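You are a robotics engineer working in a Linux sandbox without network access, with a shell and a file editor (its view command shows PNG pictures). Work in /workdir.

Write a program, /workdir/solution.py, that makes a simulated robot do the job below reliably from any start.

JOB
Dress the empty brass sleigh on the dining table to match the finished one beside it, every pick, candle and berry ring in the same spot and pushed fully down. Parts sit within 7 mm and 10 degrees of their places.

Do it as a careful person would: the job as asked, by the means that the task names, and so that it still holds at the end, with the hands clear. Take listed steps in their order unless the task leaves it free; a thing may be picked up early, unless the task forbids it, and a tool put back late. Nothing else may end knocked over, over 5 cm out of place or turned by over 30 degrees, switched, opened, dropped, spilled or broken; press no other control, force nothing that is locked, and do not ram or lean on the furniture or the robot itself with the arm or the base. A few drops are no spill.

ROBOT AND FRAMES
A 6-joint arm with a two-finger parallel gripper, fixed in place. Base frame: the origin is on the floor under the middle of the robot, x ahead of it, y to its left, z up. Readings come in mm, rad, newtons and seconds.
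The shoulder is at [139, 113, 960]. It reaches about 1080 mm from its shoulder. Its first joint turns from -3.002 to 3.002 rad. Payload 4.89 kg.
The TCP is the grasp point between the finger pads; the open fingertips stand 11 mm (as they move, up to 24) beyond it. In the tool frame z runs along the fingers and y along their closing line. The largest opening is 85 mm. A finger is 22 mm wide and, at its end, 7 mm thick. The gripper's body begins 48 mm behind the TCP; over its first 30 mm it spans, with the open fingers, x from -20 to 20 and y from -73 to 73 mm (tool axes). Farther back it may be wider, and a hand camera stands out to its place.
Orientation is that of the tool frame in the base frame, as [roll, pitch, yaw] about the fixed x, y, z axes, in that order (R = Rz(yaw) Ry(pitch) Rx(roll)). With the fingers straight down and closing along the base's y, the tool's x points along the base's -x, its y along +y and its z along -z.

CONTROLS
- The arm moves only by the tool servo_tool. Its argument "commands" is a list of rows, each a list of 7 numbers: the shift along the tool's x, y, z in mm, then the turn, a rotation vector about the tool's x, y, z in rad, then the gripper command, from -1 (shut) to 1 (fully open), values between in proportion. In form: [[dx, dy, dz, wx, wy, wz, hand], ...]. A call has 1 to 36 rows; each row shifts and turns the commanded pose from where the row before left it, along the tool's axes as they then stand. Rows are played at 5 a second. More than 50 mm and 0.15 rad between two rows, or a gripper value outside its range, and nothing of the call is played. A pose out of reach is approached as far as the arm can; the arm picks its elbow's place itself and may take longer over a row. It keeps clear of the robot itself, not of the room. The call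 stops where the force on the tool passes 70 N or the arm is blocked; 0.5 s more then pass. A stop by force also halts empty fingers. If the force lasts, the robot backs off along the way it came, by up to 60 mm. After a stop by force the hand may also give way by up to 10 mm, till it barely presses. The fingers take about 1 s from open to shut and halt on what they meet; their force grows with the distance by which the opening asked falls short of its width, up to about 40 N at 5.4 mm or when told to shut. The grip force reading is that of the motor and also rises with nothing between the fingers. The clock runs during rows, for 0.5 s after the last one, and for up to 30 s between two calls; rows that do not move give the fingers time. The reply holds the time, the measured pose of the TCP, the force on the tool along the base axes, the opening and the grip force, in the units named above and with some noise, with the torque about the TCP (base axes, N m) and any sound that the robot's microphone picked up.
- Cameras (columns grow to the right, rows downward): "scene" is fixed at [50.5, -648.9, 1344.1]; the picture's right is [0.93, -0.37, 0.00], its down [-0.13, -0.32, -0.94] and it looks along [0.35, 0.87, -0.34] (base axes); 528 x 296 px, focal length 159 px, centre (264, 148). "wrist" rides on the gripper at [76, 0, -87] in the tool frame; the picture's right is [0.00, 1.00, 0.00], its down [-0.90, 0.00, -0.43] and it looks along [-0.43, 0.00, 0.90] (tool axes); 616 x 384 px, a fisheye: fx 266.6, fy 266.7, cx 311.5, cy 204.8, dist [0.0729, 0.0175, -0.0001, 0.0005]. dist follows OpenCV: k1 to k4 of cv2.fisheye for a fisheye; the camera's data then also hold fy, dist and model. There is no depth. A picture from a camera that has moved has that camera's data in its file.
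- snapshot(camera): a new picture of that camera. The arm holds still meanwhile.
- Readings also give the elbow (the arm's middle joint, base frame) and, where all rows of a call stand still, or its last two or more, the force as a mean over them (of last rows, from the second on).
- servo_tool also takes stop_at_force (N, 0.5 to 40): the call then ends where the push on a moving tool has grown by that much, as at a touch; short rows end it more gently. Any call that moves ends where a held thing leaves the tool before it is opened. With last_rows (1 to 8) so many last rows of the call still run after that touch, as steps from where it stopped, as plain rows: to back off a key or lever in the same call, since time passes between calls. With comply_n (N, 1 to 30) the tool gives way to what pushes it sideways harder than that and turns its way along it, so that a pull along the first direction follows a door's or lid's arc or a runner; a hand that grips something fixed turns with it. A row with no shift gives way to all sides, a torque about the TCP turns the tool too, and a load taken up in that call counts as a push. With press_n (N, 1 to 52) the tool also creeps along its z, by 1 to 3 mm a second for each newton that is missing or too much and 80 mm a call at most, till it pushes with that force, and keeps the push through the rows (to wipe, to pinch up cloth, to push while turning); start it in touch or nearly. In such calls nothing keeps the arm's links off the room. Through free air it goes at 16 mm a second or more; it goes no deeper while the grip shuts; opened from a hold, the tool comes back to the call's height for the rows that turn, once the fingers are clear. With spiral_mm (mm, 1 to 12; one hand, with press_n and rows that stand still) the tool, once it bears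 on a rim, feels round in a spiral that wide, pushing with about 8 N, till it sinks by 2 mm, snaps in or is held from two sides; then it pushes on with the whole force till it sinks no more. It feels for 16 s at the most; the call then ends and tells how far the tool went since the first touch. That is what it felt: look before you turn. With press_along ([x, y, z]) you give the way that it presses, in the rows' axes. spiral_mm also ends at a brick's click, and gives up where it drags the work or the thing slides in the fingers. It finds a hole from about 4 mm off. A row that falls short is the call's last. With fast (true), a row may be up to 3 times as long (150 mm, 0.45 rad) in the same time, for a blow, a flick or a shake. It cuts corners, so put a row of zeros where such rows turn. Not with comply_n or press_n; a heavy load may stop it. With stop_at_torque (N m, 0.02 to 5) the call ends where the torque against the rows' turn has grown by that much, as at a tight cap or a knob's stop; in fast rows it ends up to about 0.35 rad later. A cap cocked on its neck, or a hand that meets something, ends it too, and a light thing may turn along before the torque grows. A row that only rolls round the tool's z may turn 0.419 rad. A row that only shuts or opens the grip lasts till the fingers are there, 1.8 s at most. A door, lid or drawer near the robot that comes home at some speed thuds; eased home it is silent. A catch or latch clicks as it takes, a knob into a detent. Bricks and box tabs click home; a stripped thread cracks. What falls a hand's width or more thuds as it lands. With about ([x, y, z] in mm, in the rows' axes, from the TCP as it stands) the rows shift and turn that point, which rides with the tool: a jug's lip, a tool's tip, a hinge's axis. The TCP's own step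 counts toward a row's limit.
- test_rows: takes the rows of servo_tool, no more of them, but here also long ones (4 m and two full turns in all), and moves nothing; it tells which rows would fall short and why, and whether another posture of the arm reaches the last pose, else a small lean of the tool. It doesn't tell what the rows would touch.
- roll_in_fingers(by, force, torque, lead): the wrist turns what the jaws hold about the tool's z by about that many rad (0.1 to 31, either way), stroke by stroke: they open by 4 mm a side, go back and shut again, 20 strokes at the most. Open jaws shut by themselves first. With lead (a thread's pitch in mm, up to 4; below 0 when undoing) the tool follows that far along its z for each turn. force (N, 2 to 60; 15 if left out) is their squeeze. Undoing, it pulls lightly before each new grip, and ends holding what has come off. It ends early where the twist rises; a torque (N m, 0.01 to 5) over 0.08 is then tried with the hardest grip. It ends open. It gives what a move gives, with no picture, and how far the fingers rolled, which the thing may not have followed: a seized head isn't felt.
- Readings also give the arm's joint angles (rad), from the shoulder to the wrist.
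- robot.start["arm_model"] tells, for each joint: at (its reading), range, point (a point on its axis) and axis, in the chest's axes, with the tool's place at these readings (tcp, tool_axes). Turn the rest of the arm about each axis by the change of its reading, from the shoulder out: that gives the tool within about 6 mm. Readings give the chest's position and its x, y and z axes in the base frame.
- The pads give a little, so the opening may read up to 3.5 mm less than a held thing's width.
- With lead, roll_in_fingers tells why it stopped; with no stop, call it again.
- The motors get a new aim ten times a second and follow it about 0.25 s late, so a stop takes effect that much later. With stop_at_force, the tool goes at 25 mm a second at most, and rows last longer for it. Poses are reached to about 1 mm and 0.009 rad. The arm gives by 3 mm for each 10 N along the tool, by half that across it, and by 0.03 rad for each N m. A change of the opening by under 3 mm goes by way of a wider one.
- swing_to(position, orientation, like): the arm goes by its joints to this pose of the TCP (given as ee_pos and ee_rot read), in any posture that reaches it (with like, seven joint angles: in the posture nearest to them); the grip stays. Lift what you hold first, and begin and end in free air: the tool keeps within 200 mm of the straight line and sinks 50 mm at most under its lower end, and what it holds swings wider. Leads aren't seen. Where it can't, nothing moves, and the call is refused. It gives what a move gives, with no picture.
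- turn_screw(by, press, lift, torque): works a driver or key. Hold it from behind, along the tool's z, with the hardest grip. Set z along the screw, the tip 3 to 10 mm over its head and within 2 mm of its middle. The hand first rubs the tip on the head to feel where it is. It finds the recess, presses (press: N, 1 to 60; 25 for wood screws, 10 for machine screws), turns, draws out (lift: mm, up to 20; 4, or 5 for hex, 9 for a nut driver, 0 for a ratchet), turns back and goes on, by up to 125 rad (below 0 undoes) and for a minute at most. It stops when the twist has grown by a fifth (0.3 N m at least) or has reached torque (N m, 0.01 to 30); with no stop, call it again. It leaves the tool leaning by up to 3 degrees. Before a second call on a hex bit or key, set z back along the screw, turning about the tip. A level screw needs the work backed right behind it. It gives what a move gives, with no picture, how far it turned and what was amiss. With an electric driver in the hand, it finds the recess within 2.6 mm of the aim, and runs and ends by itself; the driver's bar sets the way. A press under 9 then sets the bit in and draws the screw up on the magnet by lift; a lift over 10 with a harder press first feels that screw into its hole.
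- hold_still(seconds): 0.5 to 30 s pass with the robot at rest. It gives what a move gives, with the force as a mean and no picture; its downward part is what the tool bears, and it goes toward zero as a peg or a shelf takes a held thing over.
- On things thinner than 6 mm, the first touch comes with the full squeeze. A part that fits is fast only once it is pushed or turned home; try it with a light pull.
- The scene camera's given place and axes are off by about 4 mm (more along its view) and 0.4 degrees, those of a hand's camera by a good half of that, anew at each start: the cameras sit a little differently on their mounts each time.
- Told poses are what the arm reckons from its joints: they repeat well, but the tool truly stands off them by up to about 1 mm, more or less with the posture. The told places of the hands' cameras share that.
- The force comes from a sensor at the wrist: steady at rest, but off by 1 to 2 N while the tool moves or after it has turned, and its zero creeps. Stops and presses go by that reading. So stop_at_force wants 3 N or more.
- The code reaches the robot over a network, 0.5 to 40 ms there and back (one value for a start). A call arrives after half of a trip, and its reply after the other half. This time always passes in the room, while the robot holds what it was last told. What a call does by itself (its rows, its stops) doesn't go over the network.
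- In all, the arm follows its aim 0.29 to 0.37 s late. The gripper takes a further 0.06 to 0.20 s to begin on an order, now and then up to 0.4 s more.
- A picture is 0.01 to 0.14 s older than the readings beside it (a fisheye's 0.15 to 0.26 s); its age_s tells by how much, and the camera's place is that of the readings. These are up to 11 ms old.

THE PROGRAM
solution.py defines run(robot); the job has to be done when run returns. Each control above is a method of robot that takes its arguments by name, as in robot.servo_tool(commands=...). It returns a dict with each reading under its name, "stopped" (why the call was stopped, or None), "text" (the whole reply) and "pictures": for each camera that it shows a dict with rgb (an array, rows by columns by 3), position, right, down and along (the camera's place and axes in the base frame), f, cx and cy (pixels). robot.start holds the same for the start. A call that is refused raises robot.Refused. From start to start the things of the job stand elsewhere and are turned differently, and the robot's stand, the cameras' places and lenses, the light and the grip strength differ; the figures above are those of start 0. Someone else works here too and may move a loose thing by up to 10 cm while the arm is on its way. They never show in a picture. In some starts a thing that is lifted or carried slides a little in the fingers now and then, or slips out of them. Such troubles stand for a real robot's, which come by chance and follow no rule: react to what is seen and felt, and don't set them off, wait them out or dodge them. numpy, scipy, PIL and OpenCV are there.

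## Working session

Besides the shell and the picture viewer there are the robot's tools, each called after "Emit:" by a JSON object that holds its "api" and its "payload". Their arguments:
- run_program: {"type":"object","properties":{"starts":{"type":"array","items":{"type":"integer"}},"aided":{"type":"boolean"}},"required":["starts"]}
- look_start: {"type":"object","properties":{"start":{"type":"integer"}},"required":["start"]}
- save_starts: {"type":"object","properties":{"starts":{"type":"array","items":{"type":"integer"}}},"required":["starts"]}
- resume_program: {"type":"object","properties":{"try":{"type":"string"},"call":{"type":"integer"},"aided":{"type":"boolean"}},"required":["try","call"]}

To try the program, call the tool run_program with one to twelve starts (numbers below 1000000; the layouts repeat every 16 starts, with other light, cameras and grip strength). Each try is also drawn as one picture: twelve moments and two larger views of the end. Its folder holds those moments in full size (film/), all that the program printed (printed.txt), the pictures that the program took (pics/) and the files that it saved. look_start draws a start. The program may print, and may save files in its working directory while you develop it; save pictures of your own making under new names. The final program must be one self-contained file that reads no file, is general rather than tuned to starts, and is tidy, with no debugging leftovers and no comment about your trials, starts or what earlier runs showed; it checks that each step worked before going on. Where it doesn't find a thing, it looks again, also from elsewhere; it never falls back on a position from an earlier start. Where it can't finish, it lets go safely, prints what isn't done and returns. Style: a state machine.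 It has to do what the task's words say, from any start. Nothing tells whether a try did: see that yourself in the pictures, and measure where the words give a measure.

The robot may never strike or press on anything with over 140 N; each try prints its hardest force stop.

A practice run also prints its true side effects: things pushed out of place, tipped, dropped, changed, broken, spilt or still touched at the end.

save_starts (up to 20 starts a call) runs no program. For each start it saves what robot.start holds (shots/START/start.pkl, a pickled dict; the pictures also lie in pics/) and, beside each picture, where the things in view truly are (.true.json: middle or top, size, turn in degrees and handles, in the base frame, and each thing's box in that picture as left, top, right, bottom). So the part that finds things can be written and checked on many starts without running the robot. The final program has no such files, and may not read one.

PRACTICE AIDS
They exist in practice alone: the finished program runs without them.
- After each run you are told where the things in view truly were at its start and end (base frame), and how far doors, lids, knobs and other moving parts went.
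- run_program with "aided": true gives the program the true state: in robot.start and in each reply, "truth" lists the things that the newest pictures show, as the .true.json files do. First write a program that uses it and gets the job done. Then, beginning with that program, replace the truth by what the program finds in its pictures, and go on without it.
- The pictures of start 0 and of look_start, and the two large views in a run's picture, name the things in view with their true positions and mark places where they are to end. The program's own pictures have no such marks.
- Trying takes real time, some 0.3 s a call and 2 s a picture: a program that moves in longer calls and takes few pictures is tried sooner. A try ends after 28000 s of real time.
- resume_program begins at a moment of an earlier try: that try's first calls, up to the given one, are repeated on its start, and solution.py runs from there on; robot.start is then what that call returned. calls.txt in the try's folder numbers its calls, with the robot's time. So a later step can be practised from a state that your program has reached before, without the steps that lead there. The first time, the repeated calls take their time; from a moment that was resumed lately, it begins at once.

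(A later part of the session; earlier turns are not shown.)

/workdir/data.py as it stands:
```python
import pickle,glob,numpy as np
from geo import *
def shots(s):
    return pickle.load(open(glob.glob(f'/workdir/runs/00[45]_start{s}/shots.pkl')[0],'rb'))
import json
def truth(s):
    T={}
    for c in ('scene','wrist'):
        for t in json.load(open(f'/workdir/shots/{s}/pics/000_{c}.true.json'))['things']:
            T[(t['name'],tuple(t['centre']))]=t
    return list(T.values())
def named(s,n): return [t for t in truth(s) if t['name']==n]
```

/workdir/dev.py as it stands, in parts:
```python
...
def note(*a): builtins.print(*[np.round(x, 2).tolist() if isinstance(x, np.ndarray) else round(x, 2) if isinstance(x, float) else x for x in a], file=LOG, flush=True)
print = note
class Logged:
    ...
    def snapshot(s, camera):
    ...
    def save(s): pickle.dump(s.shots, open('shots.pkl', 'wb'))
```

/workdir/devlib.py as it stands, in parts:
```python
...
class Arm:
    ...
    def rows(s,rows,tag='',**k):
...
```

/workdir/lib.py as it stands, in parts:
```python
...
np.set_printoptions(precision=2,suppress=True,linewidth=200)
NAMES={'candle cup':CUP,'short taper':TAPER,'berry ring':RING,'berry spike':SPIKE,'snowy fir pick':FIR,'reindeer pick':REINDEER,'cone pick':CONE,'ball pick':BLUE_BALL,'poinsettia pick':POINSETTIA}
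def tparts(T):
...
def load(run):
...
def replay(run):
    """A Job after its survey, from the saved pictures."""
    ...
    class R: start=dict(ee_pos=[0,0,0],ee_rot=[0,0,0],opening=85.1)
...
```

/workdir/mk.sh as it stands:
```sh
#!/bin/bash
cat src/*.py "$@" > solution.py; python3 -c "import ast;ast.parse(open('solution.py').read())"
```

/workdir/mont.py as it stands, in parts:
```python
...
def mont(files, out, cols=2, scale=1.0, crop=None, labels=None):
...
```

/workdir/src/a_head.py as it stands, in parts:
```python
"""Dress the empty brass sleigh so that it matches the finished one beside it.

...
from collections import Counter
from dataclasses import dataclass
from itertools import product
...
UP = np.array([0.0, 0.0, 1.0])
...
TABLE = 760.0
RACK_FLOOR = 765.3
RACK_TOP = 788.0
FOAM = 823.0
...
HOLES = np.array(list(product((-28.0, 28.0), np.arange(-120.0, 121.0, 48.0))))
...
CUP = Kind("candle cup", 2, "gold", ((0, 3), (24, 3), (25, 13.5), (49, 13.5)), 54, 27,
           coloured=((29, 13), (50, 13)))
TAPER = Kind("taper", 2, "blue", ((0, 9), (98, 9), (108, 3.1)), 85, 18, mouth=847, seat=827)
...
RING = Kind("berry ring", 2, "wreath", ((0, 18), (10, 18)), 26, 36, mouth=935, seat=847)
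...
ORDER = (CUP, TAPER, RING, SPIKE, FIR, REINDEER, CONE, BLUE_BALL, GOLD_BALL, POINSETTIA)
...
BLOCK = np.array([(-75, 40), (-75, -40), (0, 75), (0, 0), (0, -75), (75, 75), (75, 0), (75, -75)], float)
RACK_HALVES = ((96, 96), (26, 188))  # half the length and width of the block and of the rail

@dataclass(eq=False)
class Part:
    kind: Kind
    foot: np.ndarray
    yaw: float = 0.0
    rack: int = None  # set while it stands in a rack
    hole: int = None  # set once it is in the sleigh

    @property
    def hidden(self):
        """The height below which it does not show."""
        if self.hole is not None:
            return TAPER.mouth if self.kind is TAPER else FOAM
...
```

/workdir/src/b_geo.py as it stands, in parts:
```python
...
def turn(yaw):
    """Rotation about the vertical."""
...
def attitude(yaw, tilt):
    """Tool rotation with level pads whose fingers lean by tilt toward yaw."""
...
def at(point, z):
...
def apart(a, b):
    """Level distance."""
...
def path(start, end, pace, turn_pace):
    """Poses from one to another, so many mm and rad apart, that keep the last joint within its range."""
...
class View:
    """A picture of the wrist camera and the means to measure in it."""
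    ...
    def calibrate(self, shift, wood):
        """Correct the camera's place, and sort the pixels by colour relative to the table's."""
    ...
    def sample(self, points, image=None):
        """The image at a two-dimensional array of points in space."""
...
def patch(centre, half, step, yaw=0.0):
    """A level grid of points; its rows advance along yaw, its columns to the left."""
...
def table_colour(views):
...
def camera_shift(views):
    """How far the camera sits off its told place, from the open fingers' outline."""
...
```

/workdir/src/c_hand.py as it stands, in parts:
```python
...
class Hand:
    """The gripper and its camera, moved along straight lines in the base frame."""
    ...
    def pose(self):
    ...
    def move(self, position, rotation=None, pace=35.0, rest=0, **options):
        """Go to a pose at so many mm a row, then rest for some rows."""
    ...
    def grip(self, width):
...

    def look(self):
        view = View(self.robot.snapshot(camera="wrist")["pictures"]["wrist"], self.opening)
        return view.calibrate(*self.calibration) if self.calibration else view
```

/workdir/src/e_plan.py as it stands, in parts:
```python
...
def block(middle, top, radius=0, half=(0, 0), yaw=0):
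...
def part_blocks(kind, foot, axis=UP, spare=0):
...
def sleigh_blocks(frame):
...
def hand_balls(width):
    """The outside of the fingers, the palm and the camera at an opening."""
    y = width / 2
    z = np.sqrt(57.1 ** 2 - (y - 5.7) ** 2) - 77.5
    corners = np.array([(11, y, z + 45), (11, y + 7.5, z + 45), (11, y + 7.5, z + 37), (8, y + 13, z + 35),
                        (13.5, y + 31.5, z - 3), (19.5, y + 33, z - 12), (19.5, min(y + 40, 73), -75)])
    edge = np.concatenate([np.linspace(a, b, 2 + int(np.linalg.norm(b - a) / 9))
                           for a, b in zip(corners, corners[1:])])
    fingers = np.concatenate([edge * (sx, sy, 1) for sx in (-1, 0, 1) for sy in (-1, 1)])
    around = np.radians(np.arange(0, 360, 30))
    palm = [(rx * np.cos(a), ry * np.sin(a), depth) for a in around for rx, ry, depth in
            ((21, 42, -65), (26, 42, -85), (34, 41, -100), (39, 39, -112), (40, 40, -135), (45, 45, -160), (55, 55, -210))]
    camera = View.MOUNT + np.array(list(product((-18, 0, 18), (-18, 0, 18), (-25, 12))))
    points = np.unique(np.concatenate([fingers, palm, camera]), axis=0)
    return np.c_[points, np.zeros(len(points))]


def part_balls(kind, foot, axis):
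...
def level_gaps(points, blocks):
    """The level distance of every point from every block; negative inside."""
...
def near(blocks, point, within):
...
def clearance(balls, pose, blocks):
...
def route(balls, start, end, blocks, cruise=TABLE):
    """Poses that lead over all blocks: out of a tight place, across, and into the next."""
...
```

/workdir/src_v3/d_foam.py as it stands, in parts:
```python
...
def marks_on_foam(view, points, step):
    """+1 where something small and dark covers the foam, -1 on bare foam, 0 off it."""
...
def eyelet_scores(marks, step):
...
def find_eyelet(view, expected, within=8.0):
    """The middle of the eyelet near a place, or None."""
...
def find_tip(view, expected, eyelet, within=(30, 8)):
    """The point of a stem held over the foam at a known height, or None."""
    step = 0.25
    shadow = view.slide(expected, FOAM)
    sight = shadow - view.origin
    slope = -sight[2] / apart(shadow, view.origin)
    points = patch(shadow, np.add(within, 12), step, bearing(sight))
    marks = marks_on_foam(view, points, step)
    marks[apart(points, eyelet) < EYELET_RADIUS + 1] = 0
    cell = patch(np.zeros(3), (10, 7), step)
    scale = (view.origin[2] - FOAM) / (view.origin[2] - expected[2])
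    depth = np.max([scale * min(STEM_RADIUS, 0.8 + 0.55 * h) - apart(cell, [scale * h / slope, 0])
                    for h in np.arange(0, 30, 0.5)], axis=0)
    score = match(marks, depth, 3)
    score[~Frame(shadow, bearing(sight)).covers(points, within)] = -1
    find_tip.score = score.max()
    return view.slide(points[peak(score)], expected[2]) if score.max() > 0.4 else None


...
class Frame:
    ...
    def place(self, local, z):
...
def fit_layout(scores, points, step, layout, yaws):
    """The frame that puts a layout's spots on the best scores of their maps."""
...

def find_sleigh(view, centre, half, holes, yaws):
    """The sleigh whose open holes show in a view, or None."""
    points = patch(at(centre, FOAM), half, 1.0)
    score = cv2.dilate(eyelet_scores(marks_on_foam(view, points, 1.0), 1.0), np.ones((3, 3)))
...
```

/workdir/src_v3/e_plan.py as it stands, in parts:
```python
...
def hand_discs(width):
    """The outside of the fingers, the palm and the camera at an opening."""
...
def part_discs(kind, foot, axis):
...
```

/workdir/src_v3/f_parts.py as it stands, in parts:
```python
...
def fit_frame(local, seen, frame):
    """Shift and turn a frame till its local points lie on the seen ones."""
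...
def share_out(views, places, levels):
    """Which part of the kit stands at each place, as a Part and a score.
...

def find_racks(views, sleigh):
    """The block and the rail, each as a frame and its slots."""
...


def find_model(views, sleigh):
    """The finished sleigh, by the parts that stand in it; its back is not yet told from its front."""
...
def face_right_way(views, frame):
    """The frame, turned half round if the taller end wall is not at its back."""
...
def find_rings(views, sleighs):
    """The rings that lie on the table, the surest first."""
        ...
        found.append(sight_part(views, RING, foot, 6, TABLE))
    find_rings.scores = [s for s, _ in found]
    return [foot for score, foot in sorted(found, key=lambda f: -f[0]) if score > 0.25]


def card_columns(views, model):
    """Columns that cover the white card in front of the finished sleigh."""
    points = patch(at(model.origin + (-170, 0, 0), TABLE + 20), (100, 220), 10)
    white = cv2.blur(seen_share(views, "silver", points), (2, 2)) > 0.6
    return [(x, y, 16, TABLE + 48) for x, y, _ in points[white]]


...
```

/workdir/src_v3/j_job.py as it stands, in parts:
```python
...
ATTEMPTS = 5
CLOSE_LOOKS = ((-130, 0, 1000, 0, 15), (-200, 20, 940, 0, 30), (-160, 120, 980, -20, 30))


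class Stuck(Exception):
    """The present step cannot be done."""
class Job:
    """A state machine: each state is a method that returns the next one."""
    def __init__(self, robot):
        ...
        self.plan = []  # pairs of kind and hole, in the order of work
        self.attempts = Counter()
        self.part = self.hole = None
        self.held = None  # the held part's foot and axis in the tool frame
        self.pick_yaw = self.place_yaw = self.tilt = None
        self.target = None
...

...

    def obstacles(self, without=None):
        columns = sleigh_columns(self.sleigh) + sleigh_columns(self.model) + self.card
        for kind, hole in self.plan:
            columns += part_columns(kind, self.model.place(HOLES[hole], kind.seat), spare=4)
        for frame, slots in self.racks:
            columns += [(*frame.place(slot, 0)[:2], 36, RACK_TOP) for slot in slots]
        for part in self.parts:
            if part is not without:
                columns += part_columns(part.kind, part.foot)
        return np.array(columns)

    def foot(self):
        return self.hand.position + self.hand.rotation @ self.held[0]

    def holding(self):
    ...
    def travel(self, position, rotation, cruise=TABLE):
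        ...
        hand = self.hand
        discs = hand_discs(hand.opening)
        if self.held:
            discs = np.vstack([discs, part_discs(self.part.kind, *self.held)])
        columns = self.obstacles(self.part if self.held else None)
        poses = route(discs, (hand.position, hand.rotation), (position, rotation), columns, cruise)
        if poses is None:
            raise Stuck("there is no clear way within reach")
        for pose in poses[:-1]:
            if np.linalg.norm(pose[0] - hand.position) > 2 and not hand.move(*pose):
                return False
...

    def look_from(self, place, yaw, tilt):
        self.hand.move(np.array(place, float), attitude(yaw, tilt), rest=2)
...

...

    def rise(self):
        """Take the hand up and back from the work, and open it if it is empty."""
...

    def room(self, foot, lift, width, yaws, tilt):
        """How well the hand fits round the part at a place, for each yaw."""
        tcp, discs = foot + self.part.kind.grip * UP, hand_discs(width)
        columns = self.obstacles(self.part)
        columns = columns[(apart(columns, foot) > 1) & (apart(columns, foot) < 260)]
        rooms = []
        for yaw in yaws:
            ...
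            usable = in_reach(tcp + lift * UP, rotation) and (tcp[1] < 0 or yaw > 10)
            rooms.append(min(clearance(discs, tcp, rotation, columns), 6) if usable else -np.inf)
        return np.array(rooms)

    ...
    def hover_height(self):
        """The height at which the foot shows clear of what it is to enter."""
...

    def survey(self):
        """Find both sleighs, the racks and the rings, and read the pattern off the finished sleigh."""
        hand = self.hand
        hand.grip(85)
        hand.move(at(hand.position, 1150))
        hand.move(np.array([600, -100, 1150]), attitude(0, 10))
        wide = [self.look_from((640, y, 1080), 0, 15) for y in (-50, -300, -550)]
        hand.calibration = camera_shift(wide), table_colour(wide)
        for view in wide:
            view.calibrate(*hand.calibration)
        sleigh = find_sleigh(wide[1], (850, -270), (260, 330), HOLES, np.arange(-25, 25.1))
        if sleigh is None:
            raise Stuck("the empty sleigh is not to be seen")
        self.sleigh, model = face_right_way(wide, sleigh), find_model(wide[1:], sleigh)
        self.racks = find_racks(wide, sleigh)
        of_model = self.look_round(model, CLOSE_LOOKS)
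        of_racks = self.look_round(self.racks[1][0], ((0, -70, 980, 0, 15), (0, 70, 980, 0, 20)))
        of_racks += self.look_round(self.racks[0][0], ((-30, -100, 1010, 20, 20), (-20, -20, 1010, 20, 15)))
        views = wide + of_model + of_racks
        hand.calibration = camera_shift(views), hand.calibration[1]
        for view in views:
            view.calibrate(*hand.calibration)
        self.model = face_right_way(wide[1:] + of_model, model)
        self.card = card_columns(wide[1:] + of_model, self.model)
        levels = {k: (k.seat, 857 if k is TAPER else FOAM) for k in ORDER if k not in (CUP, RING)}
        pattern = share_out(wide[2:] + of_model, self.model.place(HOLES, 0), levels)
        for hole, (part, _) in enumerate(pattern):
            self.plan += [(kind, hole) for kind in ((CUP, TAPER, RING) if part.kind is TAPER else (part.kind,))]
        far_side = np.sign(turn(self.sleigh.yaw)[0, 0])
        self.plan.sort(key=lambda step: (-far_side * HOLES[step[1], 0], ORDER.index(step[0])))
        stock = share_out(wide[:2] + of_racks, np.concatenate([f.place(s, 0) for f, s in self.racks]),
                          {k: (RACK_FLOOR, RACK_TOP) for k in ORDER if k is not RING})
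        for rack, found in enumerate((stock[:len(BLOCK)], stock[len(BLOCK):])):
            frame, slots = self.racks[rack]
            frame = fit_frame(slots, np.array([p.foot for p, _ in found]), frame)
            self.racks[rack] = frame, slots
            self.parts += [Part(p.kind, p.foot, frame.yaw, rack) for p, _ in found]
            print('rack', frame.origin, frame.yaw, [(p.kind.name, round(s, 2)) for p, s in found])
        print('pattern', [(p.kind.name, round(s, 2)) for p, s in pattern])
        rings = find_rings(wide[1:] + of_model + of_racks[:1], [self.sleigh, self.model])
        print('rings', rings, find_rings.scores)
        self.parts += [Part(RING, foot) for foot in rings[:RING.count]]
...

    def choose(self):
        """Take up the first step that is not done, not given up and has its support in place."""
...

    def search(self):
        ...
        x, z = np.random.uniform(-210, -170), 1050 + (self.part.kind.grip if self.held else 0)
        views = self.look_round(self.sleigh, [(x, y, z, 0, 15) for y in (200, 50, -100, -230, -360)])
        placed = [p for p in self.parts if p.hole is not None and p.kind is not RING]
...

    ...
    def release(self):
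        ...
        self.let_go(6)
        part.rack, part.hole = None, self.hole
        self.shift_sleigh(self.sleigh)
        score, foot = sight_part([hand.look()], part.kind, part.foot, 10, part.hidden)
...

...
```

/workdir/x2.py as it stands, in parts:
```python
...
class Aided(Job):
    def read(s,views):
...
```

```bash
cd /workdir && python3 - <<'E'
from lib import *
S,V,cal=load('017_start22')
print([(i,d['tag']) for i,d in enumerate(S) if 'search' in d['tag'] or 'take' in d['tag']][:40])
E
grep -n "^fetch\|^rings\|STOP\|^sight berry ring\|^approach berry ring" runs/017_start22/log.txt | cut -c1-170; ls runs/017_start22/film
```

```text
[(11, 'take<grasp'), (16, 'take<grasp'), (21, 'take<grasp'), (26, 'take<grasp'), (31, 'take<grasp'), (56, 'take<grasp'), (61, 'take<grasp'), (67, 'take<grasp'), (74, 'take<grasp'), (80, 'take<grasp'), (85, 'take<grasp'), (90, 'take<grasp'), (95, 'take<grasp'), (101, 'take<grasp'), (106, 'take<grasp'), (112, 'take<grasp')]
27:rings [array([ 709.50027105, -536.74883323,  760.        ]), array([ 667.00027105, -630.74883323,  760.        ])] [0.4709039628505707, 0.44075310230255127]
148:approach berry ring 7 [30.0, -33.15, 4.27, 6.0] 6.0 6.0
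154:sight berry ring 0.7 [667.0, -630.75, 760.0] [666.5, -631.75, 760.0]
178:approach berry ring 10 [30.0, -44.39, 4.19, 0.79] 0.46 6.0
179:fetch [709.5, -536.75, 760.0] 5 -25.0 5.58 [655.42, -629.4, 760.0] 0.0
209:rings [array([ 710.66872289, -537.55509496,  760.        ])] [0.4197864532470703] Frame(origin=array([ 811.16872289, -285.05509496,  823.        ]), yaw=np.float64(4.
210:approach berry ring 10 [30.0, -34.39, 4.19, 0.89] 0.89 6.0
211:fetch [710.67, -537.56, 760.0] 5 -20.0 5.67 [655.42, -629.4, 760.0] 0.0
240:rings [array([ 709.66872289, -537.05509496,  760.        ])] [0.42034217715263367] Frame(origin=array([ 811.16872289, -285.05509496,  823.        ]), yaw=np.float64(4
241:approach berry ring 10 [30.0, -44.4, 4.19, 0.83] 0.5 6.0
242:fetch [709.67, -537.06, 760.0] 5 -20.0 5.67 [655.42, -629.4, 760.0] 0.0
271:rings [array([ 709.16872289, -537.05509496,  760.        ])] [0.3906875252723694] Frame(origin=array([ 811.16872289, -285.05509496,  823.        ]), yaw=np.float64(4.
272:approach berry ring 10 [30.0, -44.43, 4.19, 0.86] 0.52 6.0
273:fetch [709.17, -537.06, 760.0] 5 -25.0 5.58 [655.42, -629.4, 760.0] 0.0
302:rings [array([ 709.66872289, -537.55509496,  760.        ])] [0.42292189598083496] Frame(origin=array([ 811.16872289, -285.05509496,  823.        ]), yaw=np.float64(4
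303:approach berry ring 10 [30.0, -44.44, 4.19, 1.08] 0.75 6.0
309:sight berry ring 0.7 [709.67, -537.56, 760.0] [709.17, -538.56, 760.0]
00_0s.png
01_36s.png
02_60s.png
03_97s.png
04_142s.png
05_184s.png
06_263s.png
07_330s.png
08_459s.png
09_635s.png
10_707s.png
11_815s.png
```

```bash
cd /workdir && python3 - <<'E'
from lib import *
S,V,cal=load('017_start22')
j=replay('017_start22') if 0 else None
ims=[]
for i,z in ((2,760),(2,788),(38,760),(38,788)):
    v=V[i]; v.calibrate(*cal); P=patch(np.array([709.7,-537,z]),(90,90),0.5)
    im=v.sample(P)[::-1,::-1,::-1].astype(np.uint8).copy()
    for yaw in (-25,):
        B=hand_balls(50); R=attitude(yaw,5); W=np.array([709.7,-537,796.7])+B[:,:3]@R.T
        for p in W[(W[:,2]<830)]:
            cv2.circle(im,(int(180-(p[1]+537)*2),int(180-(p[0]-709.7)*2)),1,(0,0,255) if p[2]<790 else (0,255,0),-1)
    ims.append(im)
mont(ims,'v/a.png',4,1.0)
print([t for t in S[38]['truth'] if t['name'] in ('reindeer pick','berry ring','brass sleigh')])
E
grep "^rack" runs/017_start22/log.txt | cut -c1-60
```

```text
[{'name': 'brass sleigh', 'centre': [810.0, -288.0, 822.0], 'size': [362.0, 118.0, 125.0], 'yaw': -86.0, 'tilt': 0, 'foot_top_z': [760.0, 885.0]}, {'name': 'reindeer pick', 'centre': [684.0, -462.0, 813.0], 'size': [35.0, 30.0, 95.0], 'yaw': -85.0, 'tilt': 2, 'foot_top_z': [765.0, 862.0]}, {'name': 'berry ring', 'centre': [707.0, -537.0, 765.0], 'size': [36.0, 36.0, 10.0], 'yaw': -88.0, 'tilt': 0, 'foot_top_z': [760.0, 770.0]}]
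rack [757.59, 34.07, 765.3] 10.85 [('poinsettia', 0.54), ('p
rack [669.08, -293.2, 765.3] 5.62 [('candle cup', 0.66), ('c
rack again Frame(origin=array([757.58562685,  34.06931935, 7
rack again Frame(origin=array([ 669.0828916 , -293.20322854,
rack again Frame(origin=array([757.58562685,  34.06931935, 7
rack again Frame(origin=array([ 669.0828916 , -293.20322854,
rack again Frame(origin=array([757.58562685,  34.06931935, 7
rack again Frame(origin=array([ 669.0828916 , -293.20322854,
rack again Frame(origin=array([757.58562685,  34.06931935, 7
rack again Frame(origin=array([ 669.0828916 , -293.20322854,
```

View /workdir/v/a.png

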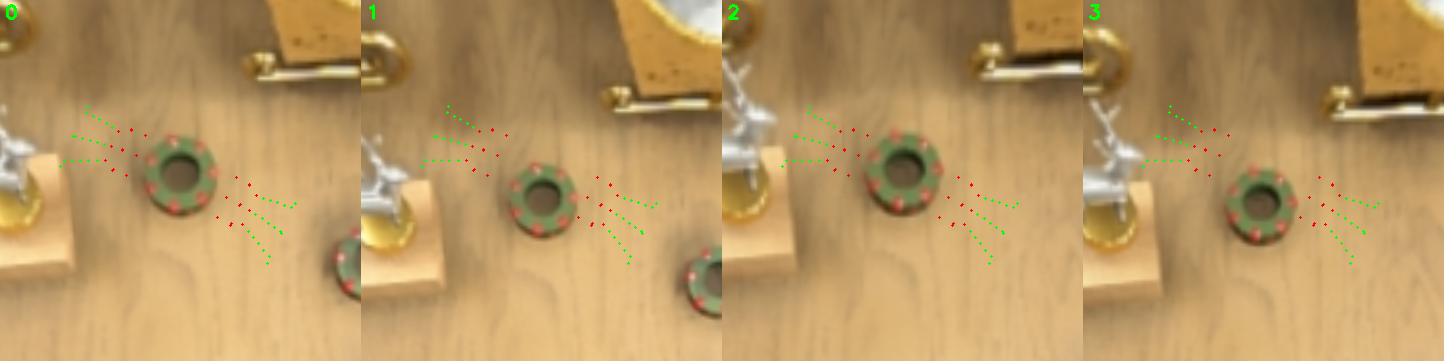

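```bash
cd /workdir && grep "take<fetch" runs/017_start22/log.txt | cut -c1-330; sed -n 303,316p runs/017_start22/log.txt | cut -c1-200; grep -n "hardest\|force" runs/017_start22/printed.txt | head; sed -n 143,144p runs/017_start22/calls.txt | cut -c1-400
```

```text
  # 142 take<fetch t 233.6 [709.8, -537.0, 806.7] [-3.136, 0.084, 2.704] F [-0.2, -0.2, 0.3] T [0.03, -0.02, 0.0] w 50.3 0.1  
  # 143 take<fetch t 235.2 [709.8, -536.9, 796.7] [-3.136, 0.087, 2.704] F [-0.3, -0.3, 1.3] T [0.02, -0.04, -0.02] w 50.3 0.1 stopped in row 5: the force on the tool changed by as much as was asked; the commanded pose now lies on the row's line, as far along as the tool got ["stopped in row 5: the force on the tool changed by a
  # 167 take<fetch t 275.4 [710.9, -537.2, 806.3] [-3.14, 0.089, 2.794] F [0.6, 0.3, 0.2] T [-0.02, 0.09, 0.0] w 50.3 0.0  
  # 168 take<fetch t 276.9 [711.1, -537.4, 796.7] [-3.14, 0.093, 2.794] F [-0.4, 0.0, 0.5] T [0.0, -0.05, 0.0] w 50.3 0.0 stopped in row 5: the force on the tool changed by as much as was asked; the commanded pose now lies on the row's line, as far along as the tool got ["stopped in row 5: the force on the tool changed by as muc
  # 192 take<fetch t 318.1 [709.7, -537.3, 806.7] [3.14, 0.094, 2.789] F [0.2, 0.3, 0.2] T [-0.04, 0.03, -0.01] w 50.3 0.1  
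  # 193 take<fetch t 319.6 [710.2, -537.9, 796.3] [-3.141, 0.096, 2.791] F [-0.1, 0.0, -0.1] T [-0.02, -0.01, 0.0] w 50.3 0.1 stopped in row 5: the force on the tool changed by as much as was asked; the commanded pose now lies on the row's line, as far along as the tool got ["stopped in row 5: the force on the tool changed by as
  # 217 take<fetch t 360.7 [709.3, -537.4, 806.2] [3.14, 0.085, 2.702] F [0.0, 0.6, 0.0] T [-0.07, 0.01, -0.01] w 50.3 0.1  
  # 218 take<fetch t 362.3 [709.9, -537.3, 796.4] [-3.142, 0.094, 2.702] F [-0.1, 0.0, 0.1] T [0.0, 0.0, 0.0] w 50.3 0.0 stopped in row 5: the force on the tool changed by as much as was asked; the commanded pose now lies on the row's line, as far along as the tool got ["stopped in row 5: the force on the tool changed by as much
approach berry ring 10 [30.0, -44.44, 4.19, 1.08] 0.75 6.0
  # 235 travel<locate t 389.6 [614.7, -644.7, 845.9] [-3.138, 0.26, -3.138] F [0.9, -0.1, -0.2] T [-0.01, 0.12, 0.03] w 85.3 0.1  
  # 236 travel<locate t 391.7 [710.1, -537.5, 846.8] [3.133, 0.527, 2.36] F [-0.3, 0.9, -0.2] T [-0.12, -0.03, -0.06] w 85.3 0.1  
  # 237 travel<locate t 393.6 [710.2, -537.7, 831.5] [3.14, 0.52, 2.363] F [0.5, -0.1, 0.5] T [0.05, 0.1, -0.01] w 85.3 0.1  ['mean force: [0.4, -0.09, 0.42]']
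  # 238 grip<locate t 395.5 [710.1, -537.7, 831.5] [3.14, 0.52, 2.363] F [0.5, 0.0, 0.3] T [0.02, 0.08, -0.01] w 52.4 0.0  ['mean force: [0.36, -0.02, 0.39]']
  pic 55 locate
sight berry ring 0.7 [709.67, -537.56, 760.0] [709.17, -538.56, 760.0]
  # 240 take<grasp t 396.4 [708.8, -539.2, 831.4] [3.138, 0.52, 2.363] F [0.2, -0.2, 0.5] T [0.07, 0.06, 0.01] w 52.4 0.2  
  # 241 take<grasp t 399.3 [709.0, -538.2, 785.8] [3.14, 0.52, 2.363] F [0.0, 0.0, -0.1] T [-0.01, -0.02, 0.02] w 52.4 0.0  
  pic 56 take<grasp
  # 243 grip<take t 401.3 [709.0, -538.2, 785.9] [3.138, 0.52, 2.363] F [-0.1, -0.1, 0.3] T [0.01, -0.02, 0.02] w 35.4 35.6  ['mean force: [-0.06, 0.0, 0.14]']
  # 244 grasp t 403.0 [708.7, -538.2, 817.5] [3.138, 0.52, 2.363] F [-0.1, -0.4, -0.1] T [0.04, -0.02, 0.02] w 35.4 36.4  
  # 245 travel<carry t 404.7 [709.5, -536.3, 974.7] [-3.138, 0.517, 2.365] F [-0.1, 0.2, -0.4] T [-0.04, -0.04, -0.01] w 35.4 29.4  
  # 246 travel<carry t 407.5 [833.6, -211.7, 974.6] [3.141, 0.527, -3.069] F [1.4, -0.6, -0.2] T [0.05, 0.12, 0.1] w 35.4 35.5  
143 235.2 s servo_tool
144 236.5 s servo_tool
```

```bash
cd /workdir && python3 - <<'E'
p='src/f_parts.py'; s=open(p).read()
s=s.replace('def card_columns','def card_blocks').replace('Columns that cover','Blocks that cover').replace('[(x, y, 16, TABLE + 48) for x, y, _ in points[white]]','[block(point, TABLE + 48, 16) for point in points[white]]')
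open(p,'w').write(s)
E
cat > x6.py <<'E'
def run(robot):
    r=Logged(robot); h=Hand(r)
    h.move(np.array([520,-250,1200.]))
    for yaw,tilt,roll in ((-110,0,0),(-110,0,90),(-110,0,180),(-110,70,0)):
        R=attitude(yaw+0*roll,tilt)@turn(-roll)
        h.move(np.array([170,-440,1150. if tilt==0 else 1230]),R,rest=2); r.snapshot(camera='scene'); r.shots[-1]['pose']=h.pose
    r.save()
E
./mk.sh dev.py x6.py
```

```text
(no output)
```

Emit:
{"api": "run_program", "payload": {"starts": [0]}}

```text
start 0: the program ran to its end; ended at 21 s after 9 calls; force stops 0; side effects: none; picture: runs/018_start0/film.png
truly, at the start (base frame, mm): brass sleigh middle [942.0, -311.0, 822.0], turned -90.0 degrees; poinsettia pick middle [746.0, 76.0, 797.0], turned -82.0 degrees; poinsettia pick middle [757.0, -4.0, 797.0], turned -82.0 degrees; berry spike middle [817.0, 120.0, 835.0], turned -82.0 degrees; berry spike middle [836.0, -29.0, 835.0], turned -82.0 degrees; snowy fir pick middle [891.0, 129.0, 842.0], turned -82.0 degrees; short taper middle [826.0, 46.0, 819.0], turned -82.0 degrees; short taper middle [900.0, 56.0, 819.0], turned -82.0 degrees; snowy fir pick middle [911.0, -19.0, 842.0], turned -82.0 degrees; candle cup middle [795.0, -110.0, 790.0], turned -98.0 degrees; candle cup middle [785.0, -176.0, 790.0], turned -98.0 degrees; cone pick middle [775.0, -242.0, 804.0], turned -98.0 degrees; ball pick middle [765.0, -309.0, 800.0], turned -98.0 degrees; ball pick middle [755.0, -375.0, 800.0], turned -98.0 degrees; reindeer pick middle [745.0, -443.0, 813.0], turned -98.0 degrees; berry ring middle [780.0, -516.0, 765.0], turned 164.0 degrees
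truly, at the end (base frame, mm): brass sleigh middle [942.0, -311.0, 822.0], turned -90.0 degrees; berry spike middle [817.0, 120.0, 835.0], turned -82.0 degrees; berry spike middle [836.0, -29.0, 835.0], turned -82.0 degrees; snowy fir pick middle [891.0, 129.0, 842.0], turned -82.0 degrees; short taper middle [826.0, 46.0, 819.0], turned -82.0 degrees; short taper middle [900.0, 56.0, 819.0], turned -82.0 degrees; snowy fir pick middle [911.0, -19.0, 842.0], turned -82.0 degrees; candle cup middle [785.0, -176.0, 790.0], turned -98.0 degrees; cone pick middle [775.0, -242.0, 804.0], turned -98.0 degrees; ball pick middle [765.0, -309.0, 800.0], turned -98.0 degrees; ball pick middle [755.0, -375.0, 800.0], turned -98.0 degrees; reindeer pick middle [745.0, -443.0, 813.0], turned -98.0 degrees; berry ring middle [780.0, -516.0, 765.0], turned 164.0 degrees
```

```bash
cd /workdir && cat > t31.py <<'E'
from lib import *
S=pickle.load(open('runs/018_start0/shots.pkl','rb')); ims=[]
for d in S:
    A=np.array([d['right'],d['down'],d['along']]); pos,R=d['pose']; k=4
    pr=lambda P:((lambda L:np.array([d['cx'],d['cy']])+d['f']*L[...,:2]/L[...,2:])((P-d['position'])@A.T))
    im=cv2.resize(d['rgb'][...,::-1],None,fx=k,fy=k,interpolation=cv2.INTER_CUBIC); im=(255*(im/255.)**0.6).astype(np.uint8)
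    B=hand_balls(85)[:,:3]
    for p,b in zip(pr(pos+B@R.T),B): cv2.circle(im,tuple(int(x) for x in (p+.5)*k),1,(0,0,255) if b[0]>56 else (0,255,0),-1)
    c=((pr(pos+R@[0,0,-90])+.5)*k).astype(int); im=cv2.copyMakeBorder(im,400,400,400,400,0); c+=400
    ims.append(im[c[1]-300:c[1]+300,c[0]-350:c[0]+350])
mont(ims,'v/a.png',2,1.0)
E
python3 t31.py
```

```text
(no output)
```

View /workdir/v/a.png

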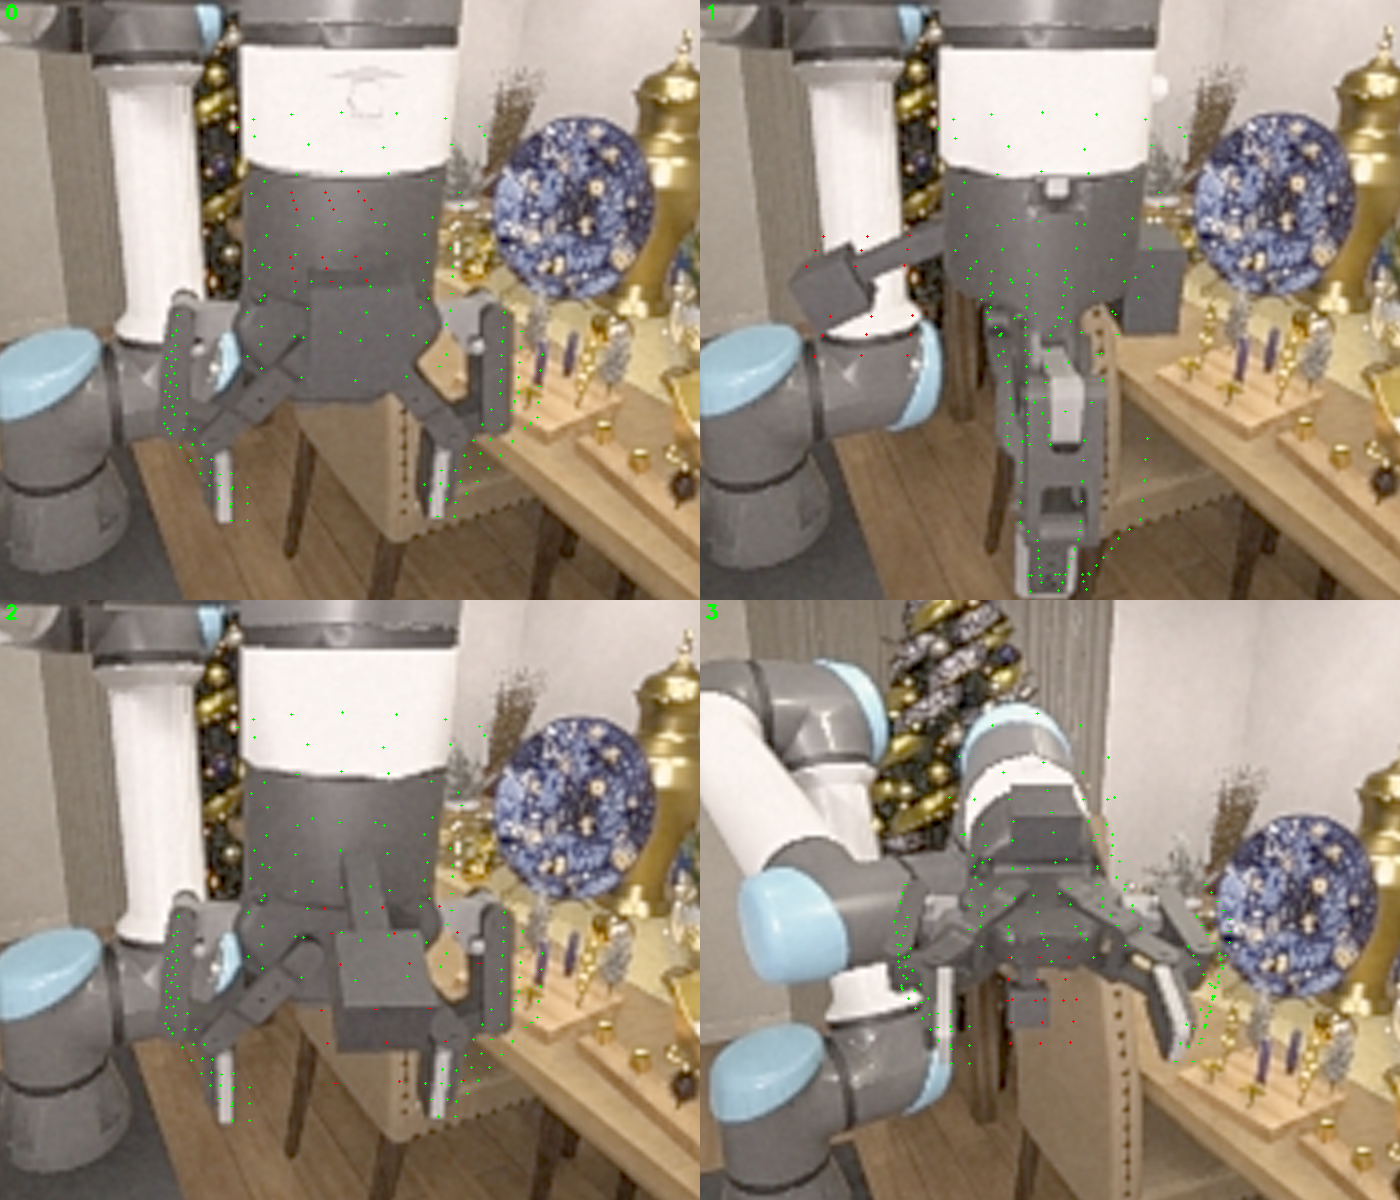

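```bash
cd /workdir && cat > t32.py <<'E'
from lib import *
S=pickle.load(open('runs/018_start0/shots.pkl','rb'))
def back(i,px,axis,val,off=(0,0)):
    d=S[i]; A=np.array([d['right'],d['down'],d['along']]); pos,R=d['pose']; k=4
    L=(pos+R@[0,0,-90]-d['position'])@A.T; c=(np.array([d['cx'],d['cy']])+d['f']*L[:2]/L[2]+.5)*k
    u=(np.array(px)-[700*(i%2)+350,600*(i//2)+300]+off+c)/k-.5
    ray=R.T@(A.T@np.r_[(u-[d['cx'],d['cy']])/d['f'],1]); o=R.T@(d['position']-pos)
    return o+ray*(val-o[axis])/ray[axis],o
print('eye',back(1,(1000,300),1,0)[1])
o=(12,0)
for n,px,y in (('body L',(945,200),0),('body R',(1145,200),0),('box bottom near right',(1180,335),-15),('box bottom near right',(1180,335),15),('box top right',(1183,255),15),('box top right',(1183,255),-15),('box top far',(1168,232),15),('box top far',(1168,232),-15),('cam',(790,285),0),('cam',(830,330),0),('cam',(875,300),0),('cam',(845,243),0)): print(n,back(1,px,1,y,o)[0])
for n,px,x in (('box L',(1012,785),-52),('box R',(1078,785),-52),('box L',(1012,815),-52),('box R',(1081,815),-52)): print(n,back(3,px,0,x,o)[0])
for n,px,x in (('box L',(308,270),-52),('box R',(410,270),-52),('box LB',(308,400),-52),('box RB',(420,400),-52)): print(n,back(0,px,0,x,o)[0])
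E
python3 t32.py
```

```text
eye [  41.54 -237.34 -194.52]
body L [  37.88    0.   -132.4 ]
body R [ -39.8     0.   -131.81]
box bottom near right [-54.3  -15.   -80.84]
box bottom near right [-67.24  15.   -65.5 ]
box top right [ -63.83   15.   -103.54]
box top right [ -51.31  -15.   -114.36]
box top far [ -56.16   15.   -113.9 ]
box top far [ -44.54  -15.   -123.48]
cam [100.16   0.   -97.81]
cam [ 85.55   0.   -77.59]
cam [ 66.49   0.   -90.83]
cam [  77.19    0.   -115.33]
box L [ -52.    -14.55 -115.2 ]
box R [ -52.     18.57 -115.41]
box L [-52.   -16.78 -83.27]
box R [-52.    15.16 -83.36]
box L [ -52.    -19.01 -122.89]
box R [ -52.     13.13 -122.61]
box LB [-52.   -17.53 -75.88]
box RB [-52.    20.69 -75.28]
```

```bash
cd /workdir && python3 - <<'E'
import glob,re,ast
for f in sorted(glob.glob('runs/01[1-7]*/log.txt')):
    L=open(f).read().split('\n'); P=[];R=[]
    for l in L:
        if l.startswith('pattern'): P=re.findall(r"\('([a-z ]+)', ([\d.]+)\)",l)
        if l.startswith('rack ['): R+=re.findall(r"\('([a-z ]+)', ([\d.]+)\)",l)
    if P: print(f[5:16],min(P,key=lambda p:float(p[1])),min(R,key=lambda p:float(p[1])),end=' | ')
E
grep -h "^pattern" runs/01[1237]*/log.txt | sed -e "s/, 0\.[0-9]*//g" -e "s/[()']//g" | sort | uniq -c | cut -c1-200
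```

```text
011_start0/ ('reindeer', '0.39') ('reindeer', '0.46') | 011_start1/ ('poinsettia', '0.49') ('reindeer', '0.47') | 011_start2/ ('fir', '0.44') ('reindeer', '0.47') | 011_start3/ ('fir', '0.49') ('reindeer', '0.5') | 011_start4/ ('reindeer', '0.45') ('reindeer', '0.39') | 011_start5/ ('poinsettia', '0.44') ('reindeer', '0.45') | 011_start6/ ('reindeer', '0.38') ('berry spike', '0.42') | 011_start7/ ('reindeer', '0.45') ('reindeer', '0.54') | 012_start10 ('reindeer', '0.4') ('reindeer', '0.5') | 012_start11 ('reindeer', '0.36') ('reindeer', '0.42') | 012_start12 ('reindeer', '0.43') ('reindeer', '0.46') | 012_start13 ('poinsettia', '0.42') ('reindeer', '0.42') | 012_start14 ('poinsettia', '0.45') ('reindeer', '0.43') | 012_start3/ ('poinsettia', '0.5') ('reindeer', '0.51') | 012_start7/ ('reindeer', '0.42') ('reindeer', '0.53') | 012_start8/ ('reindeer', '0.44') ('berry spike', '0.48') | 013_start10 ('reindeer', '0.39') ('reindeer', '0.51') | 013_start12 ('reindeer', '0.43') ('reindeer', '0.45') | 013_start13 ('poinsettia', '0.42') ('reindeer', '0.42') | 013_start15 ('poinsettia', '0.46') ('reindeer', '0.39') | 013_start25 ('reindeer', '0.44') ('reindeer', '0.39') | 013_start26 ('reindeer', '0.37') ('reindeer', '0.52') | 013_start28 ('fir', '0.4') ('poinsettia', '0.51') | 013_start40 ('poinsettia', '0.45') ('poinsettia', '0.49') | 014_start15 ('poinsettia', '0.46') ('reindeer', '0.4') | 015_start12 ('poinsettia', '0.42') ('reindeer', '0.46') | 016_start15 ('poinsettia', '0.44') ('reindeer', '0.39') | 016_start16 ('reindeer', '0.42') ('reindeer', '0.48') | 016_start25 ('reindeer', '0.47') ('reindeer', '0.4') | 017_start15 ('poinsettia', '0.45') ('reindeer', '0.39') | 017_start17 ('reindeer', '0.48') ('reindeer', '0.46') | 017_start19 ('poinsettia', '0.43') ('poinsettia',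 '0.48') | 017_start20 ('reindeer', '0.44') ('reindeer', '0.4') | 017_start21 ('fir', '0.43') ('reindeer', '0.47') | 017_start22 ('reindeer', '0.41') ('reindeer', '0.45') | 017_start25 ('reindeer', '0.46') ('reindeer', '0.4') |      31 pattern [reindeer, gold ball, poinsettia, cone, blue ball, poinsettia, fir, taper, berry spike, berry spike, taper, fir]
```

```bash
cd /workdir && python3 - <<'E'
p='src/e_plan.py'; s=open(p).read()
s=s.replace('''    camera = View.MOUNT + np.array(list(product((-18, 0, 18), (-18, 0, 18), (-25, 12))))
    points = np.unique(np.concatenate([fingers, palm, camera]), axis=0)
''','''    camera = [(x, side, depth) for side in (-15, 0, 15) for x, depth in
              ((52, -103), (63, -89), (75, -82), (86, -75), (95, -86), (103, -98), (78, -118))]
    plug = list(product((-40, -57), (-19, 0, 19), (-79, -100, -120)))
    points = np.unique(np.concatenate([fingers, palm, camera, plug]), axis=0)
''').replace("the palm and the camera at an opening","the palm, the camera and the plug at an opening")
open(p,'w').write(s)

p='src/d_foam.py'; s=open(p).read()
a=s.index('def find_sleigh')
s=s[:a].rstrip()+'\n\n\n'
s=s.replace("    find_tip.score = score.max()\n","")
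open(p,'w').write(s)

p='src/f_parts.py'; s=open(p).read()
s=s.replace("    find_rings.scores = [s for s, _ in found]\n","")
s=s.replace('''def find_racks(views, sleigh):''','''def find_sleigh(views):
    """Roughly where the empty sleigh is, by its holes; its back is not yet told from its front."""
    points = patch(np.array([850, -270, FOAM]), (260, 330), 1.0)
    score = np.mean([eyelet_scores(marks_on_foam(view, points, 1.0), 1.0) for view in views], axis=0)
    return fit_layout([cv2.dilate(score, np.ones((3, 3)))] * len(HOLES), points, 1.0, HOLES, np.arange(-30, 30.1))[1]


def find_racks(views, sleigh):''')
open(p,'w').write(s)

p='src/a_head.py'; s=open(p).read()
a=s.index('@dataclass(eq=False)')
s=s[:a]+'''@dataclass(eq=False)
class Part:
    kind: Kind
    foot: np.ndarray
    hidden: float = TABLE  # the height below which it does not show
    yaw: float = 0.0
    axis: np.ndarray = field(default_factory=UP.copy)
    rack: int = None  # set while it stands in a rack
    hole: int = None  # set once it is in the sleigh


'''
s=s.replace("from dataclasses import dataclass","from dataclasses import dataclass, field")
open(p,'w').write(s)

p='src/j_job.py'; s=open(p).read()
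a=s.index('    def obstacles'); b=s.index('    def foot(self)')
s=s[:a]+'''    def obstacles(self, without=None):
        blocks = sleigh_blocks(self.sleigh) + sleigh_blocks(self.model) + self.card
        # The table's own ornaments stand beyond the sleighs.
        blocks.append(block(self.sleigh.origin + (330, 200, 0), 1150, half=(200, 400)))
        for kind, hole in self.plan:
            blocks += part_blocks(kind, self.model.place(HOLES[hole], kind.seat), spare=4)
        for (frame, _), half in zip(self.racks, RACK_HALVES):
            blocks.append(block(frame.origin, RACK_TOP, half=half, yaw=frame.yaw))
        for part in self.parts:
            if part is not without:
                blocks += part_blocks(part.kind, part.foot, part.axis)
        return np.array(blocks)

'''+s[b:]
s=s.replace('''        discs = hand_discs(hand.opening)
        if self.held:
            discs = np.vstack([discs, part_discs(self.part.kind, *self.held)])
        columns = self.obstacles(self.part if self.held else None)
        poses = route(discs, (hand.position, hand.rotation), (position, rotation), columns, cruise)
''','''        balls = hand_balls(hand.opening)
        if self.held:
            balls = np.vstack([balls, part_balls(self.part.kind, *self.held)])
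        poses = route(balls, hand.pose, (position, rotation), self.obstacles(self.part if self.held else None), cruise)
''')
s=s.replace("            if np.linalg.norm(pose[0] - hand.position) > 2 and not hand.move(*pose):","            if len(path(hand.pose, pose, 2, 0.02)) > 2 and not hand.move(*pose):")
s=s.replace('''        tcp, discs = foot + self.part.kind.grip * UP, hand_discs(width)
        columns = self.obstacles(self.part)
        columns = columns[(apart(columns, foot) > 1) & (apart(columns, foot) < 260)]
''','''        tcp, balls = foot + self.part.kind.grip * UP, hand_balls(width)
        blocks = near(self.obstacles(self.part), foot, 260)
        # The cup and the taper that a part goes onto are not in its way.
        blocks = blocks[(apart(blocks, foot) > 1) | (blocks[:, 4] > 0)]
''').replace("clearance(discs, tcp, rotation, columns)","clearance(balls, (tcp, rotation), blocks)")
s=s.replace('''        columns = self.obstacles(self.part)
        free = np.array([np.min(apart(columns, spot) - columns[:, 2]) for spot in spots])
''','''        free = level_gaps(spots, self.obstacles(self.part)).min(axis=1)
''')
a=s.index('    def survey'); b=s.index('    def choose(self)')
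s=s[:a]+'''    def survey(self):
        """Look over the table, and find both sleighs and the racks."""
        hand = self.hand
        self.attempts["survey"] += 1
        if self.attempts["survey"] > ATTEMPTS:
            raise Stuck("the sleighs and their parts cannot be made out")
        self.wander = np.random.uniform((-30, -40, 0), (10, 40, 20)) * (self.attempts["survey"] > 1)
        hand.grip(85)
        hand.move(at(hand.position, 1150))
        hand.move(np.array([600, -100, 1150]), attitude(0, 10))
        wide = self.look_round(np.zeros(3), WIDE_LOOKS)
        hand.calibrate(wide, table_colour(wide))
        sleigh = face_right_way(wide, find_sleigh(wide))
        overhead = self.look_round(sleigh.origin, OVERHEAD_LOOKS)
        eyelets = {i: find_eyelet(overhead[1], hole, 6) for i, hole in enumerate(sleigh.place(HOLES, FOAM))}
        eyelets = {i: point for i, point in eyelets.items() if point is not None}
        print('eyelets', len(eyelets))
        if len(eyelets) < 8:
            return self.survey
        self.sleigh = fit_frame(HOLES[list(eyelets)], np.array(list(eyelets.values())), sleigh)
        self.racks, model = find_racks(wide, sleigh), find_model(wide[1:], sleigh)
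        of_racks = self.look_round(self.racks[0][0].origin, BLOCK_LOOKS)
        of_racks += self.look_round(self.racks[1][0].origin, RAIL_LOOKS)
        of_model = self.look_round(model.origin, CLOSE_LOOKS)
        self.before = wide + overhead + of_racks
        hand.calibrate(self.before + of_model, table_colour(wide))
        self.model = face_right_way(wide[1:] + of_model, model)
        self.card = card_blocks(wide[1:] + of_model, self.model)
        if not (self.read_pattern(wide[2:] + of_model) and self.take_stock(wide[:2] + of_racks)):
            return self.survey
        rings = find_rings(wide[1:] + of_model + of_racks[-1:], [self.sleigh, self.model])
        print('rings', rings)
        self.parts += [Part(RING, foot) for foot in rings[:RING.count]]
        return self.choose

    def read_pattern(self, views):
        """Plan the work after the finished sleigh, far row first; True if all of it shows."""
        levels = {k: (k.seat, 857 if k is TAPER else FOAM) for k in ORDER if k not in (CUP, RING)}
        pattern = share_out(views, self.model.place(HOLES, 0), levels)
        self.plan = [(kind, hole) for hole, (part, _) in enumerate(pattern)
                     for kind in ((CUP, TAPER, RING) if part.kind is TAPER else (part.kind,))]
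        far_side = np.sign(turn(self.sleigh.yaw)[0, 0])
        self.plan.sort(key=lambda step: (-far_side * HOLES[step[1], 0], ORDER.index(step[0])))
        print('pattern', [(p.kind.name, round(s, 2)) for p, s in pattern])
        return min(score for _, score in pattern) > 0.22

    def take_stock(self, views):
        """See which part stands in which slot of the racks; True if all of them show."""
        stock = share_out(views, np.concatenate([frame.place(slots, 0) for frame, slots in self.racks]),
                          {k: (RACK_FLOOR, RACK_TOP) for k in ORDER if k is not RING})
        self.parts = []
        for rack, found in enumerate((stock[:len(BLOCK)], stock[len(BLOCK):])):
            frame, slots = self.racks[rack]
            frame = fit_frame(slots, np.array([p.foot for p, _ in found]), frame)
            self.racks[rack] = frame, slots
            self.parts += [Part(p.kind, p.foot, RACK_TOP, frame.yaw, rack=rack) for p, _ in found]
            print('rack', frame.origin, frame.yaw, [(p.kind.name, round(s, 2)) for p, s in found])
        return min(score for _, score in stock) > 0.22

'''+s[b:]
a=s.index('    def look_from'); b=s.index('    def rise')
s=s[:a]+'''    def look_from(self, position, rotation):
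        self.hand.move(position, rotation, rest=2)
        return self.hand.look()

    def look_round(self, middle, stations):
        return [self.look_from(at(middle + (x, y, 0), z) + self.wander, attitude(yaw, tilt))
                for x, y, z, yaw, tilt in stations]

'''+s[b:]
s=s.replace("self.look_round(self.sleigh, ","self.look_round(self.sleigh.origin, ").replace(", find_rings.scores","")
s=s.replace('''CLOSE_LOOKS = ((-130, 0, 1000, 0, 15), (-200, 20, 940, 0, 30), (-160, 120, 980, -20, 30))
''','''
# Where pictures are taken from: x and y from a thing's middle, height, yaw and tilt.
WIDE_LOOKS = [(640, y, 1080, 0, 15) for y in (-50, -300, -550)]
OVERHEAD_LOOKS = [(-50, y, 1010, 0, 15) for y in (-150, 0, 130, 250, 390)]
BLOCK_LOOKS = ((-20, -20, 1010, 20, 15), (-30, -100, 1010, 20, 20))
RAIL_LOOKS = ((0, 70, 980, 0, 20), (0, -70, 980, 0, 15))
CLOSE_LOOKS = ((-160, 120, 980, -20, 30), (-200, 20, 940, 0, 30), (-130, 0, 1000, 0, 15))
''')
s=s.replace('''        self.attempts = Counter()
''','''        self.attempts = Counter()
        self.before = []  # views of the table as it was found
        self.wander = np.zeros(3)  # shifts the places that pictures are taken from
''')
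s=s.replace("        part.rack, part.hole = None, self.hole\n","        part.rack, part.hole, part.axis = None, self.hole, UP\n        part.hidden = TAPER.mouth if part.kind is TAPER else FOAM\n")
open(p,'w').write(s)

p='src/c_hand.py'; s=open(p).read()
s=s.replace('''    def look(self):''','''    def calibrate(self, views, wood):
        """Learn the camera's true place from views with open fingers."""
        self.calibration = camera_shift(views), wood
        for view in views:
            view.calibrate(*self.calibration)

    def look(self):''')
open(p,'w').write(s)
E
cat > x7.py <<'E'
# drop data: let go of some parts somewhere on their way
class Dev(Job):
    def carry(s):
        h=s.hand; k=s.part.kind
        if k.name not in s.todo: return Job.carry(s)
        s.todo.remove(k.name)
        rotation = attitude(s.place_yaw, s.tilt)
        end = s.sleigh.place(HOLES[s.hole], s.hover_height() + 14) - rotation @ s.held[0], rotation
        balls=np.vstack([hand_balls(h.opening), part_balls(k,*s.held)])
        poses=[h.pose]+route(balls,h.pose,end,s.obstacles(s.part))
        fine=[p for a,b in zip(poses,poses[1:]) for p in path(a,b,30,.12)[1:]]
        n=RNG.integers(0,len(fine)-1); rows=[]; now=h.pose
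        for i,p in enumerate(fine[:n+2]):
            rows.append([*(now[1].T@(p[0]-now[0])),*Rotation.from_matrix(now[1].T@p[1]).as_rotvec(),-1 if i<n else (k.width+14)/42.5-1]); now=p
        h.reply=h.robot.servo_tool(commands=[[float(x) for x in r] for r in rows]); h.grip(k.width+14)
        note('DROP',k.name,h.position,n,len(fine)); s.held=None; s.parts.remove(s.part); h.look()
        s.rise(); first=len(h.robot.shots)
        for v in s.before: s.look_from(v.tcp,v.rotation)
        s.drops.append(dict(kind=k.name,first=first,hand=now[0],parts=[(p.kind.name,p.foot,p.hidden,p.hole) for p in s.parts]))
        pickle.dump(s.drops,open('drops.pkl','wb'))
        s.attempts[k,s.hole]=99
        if not s.todo: return None
        return s.choose
RNG=np.random.default_rng()
def run(robot):
    r=Logged(robot); j=Dev(r); j.drops=[]
    j.todo=['berry spike','fir','reindeer','cone','blue ball','gold ball','poinsettia','berry ring',str(RNG.choice(['taper','candle cup']))]
    if j.todo[-1]=='candle cup' or 1: pass
    try: j.run()
    except Exception as e:
        import traceback; note(traceback.format_exc()); builtins.print('FAILED',repr(e))
    r.save()
E
./mk.sh dev.py x7.py; grep -n "Stuck\|\.hidden" src/j_job.py | head -30
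```

```text
17:class Stuck(Exception):
45:            except Stuck as reason:
103:            raise Stuck("there is no clear way within reach")
159:            raise Stuck(f"the {kind.name} or its place is out of reach")
178:            score, foot = sight_part([hand.look()], part.kind, part.foot, 8, part.hidden)
211:            raise Stuck("the sleighs and their parts cannot be made out")
312:            score, foot = sight_part([hand.look()], part.kind, part.foot, 12, part.hidden)
446:            raise Stuck(f"the {kind.name} does not go in")
477:        part.hidden = TAPER.mouth if part.kind is TAPER else FOAM
479:        score, foot = sight_part([hand.look()], part.kind, part.foot, 10, part.hidden)
486:        rotation, mouth = attitude(self.pick_yaw, self.tilt), part.hidden
496:        raise Stuck("dropped")
506:                score, foot = sight_part(views, part.kind, part.foot, 10, part.hidden)
```

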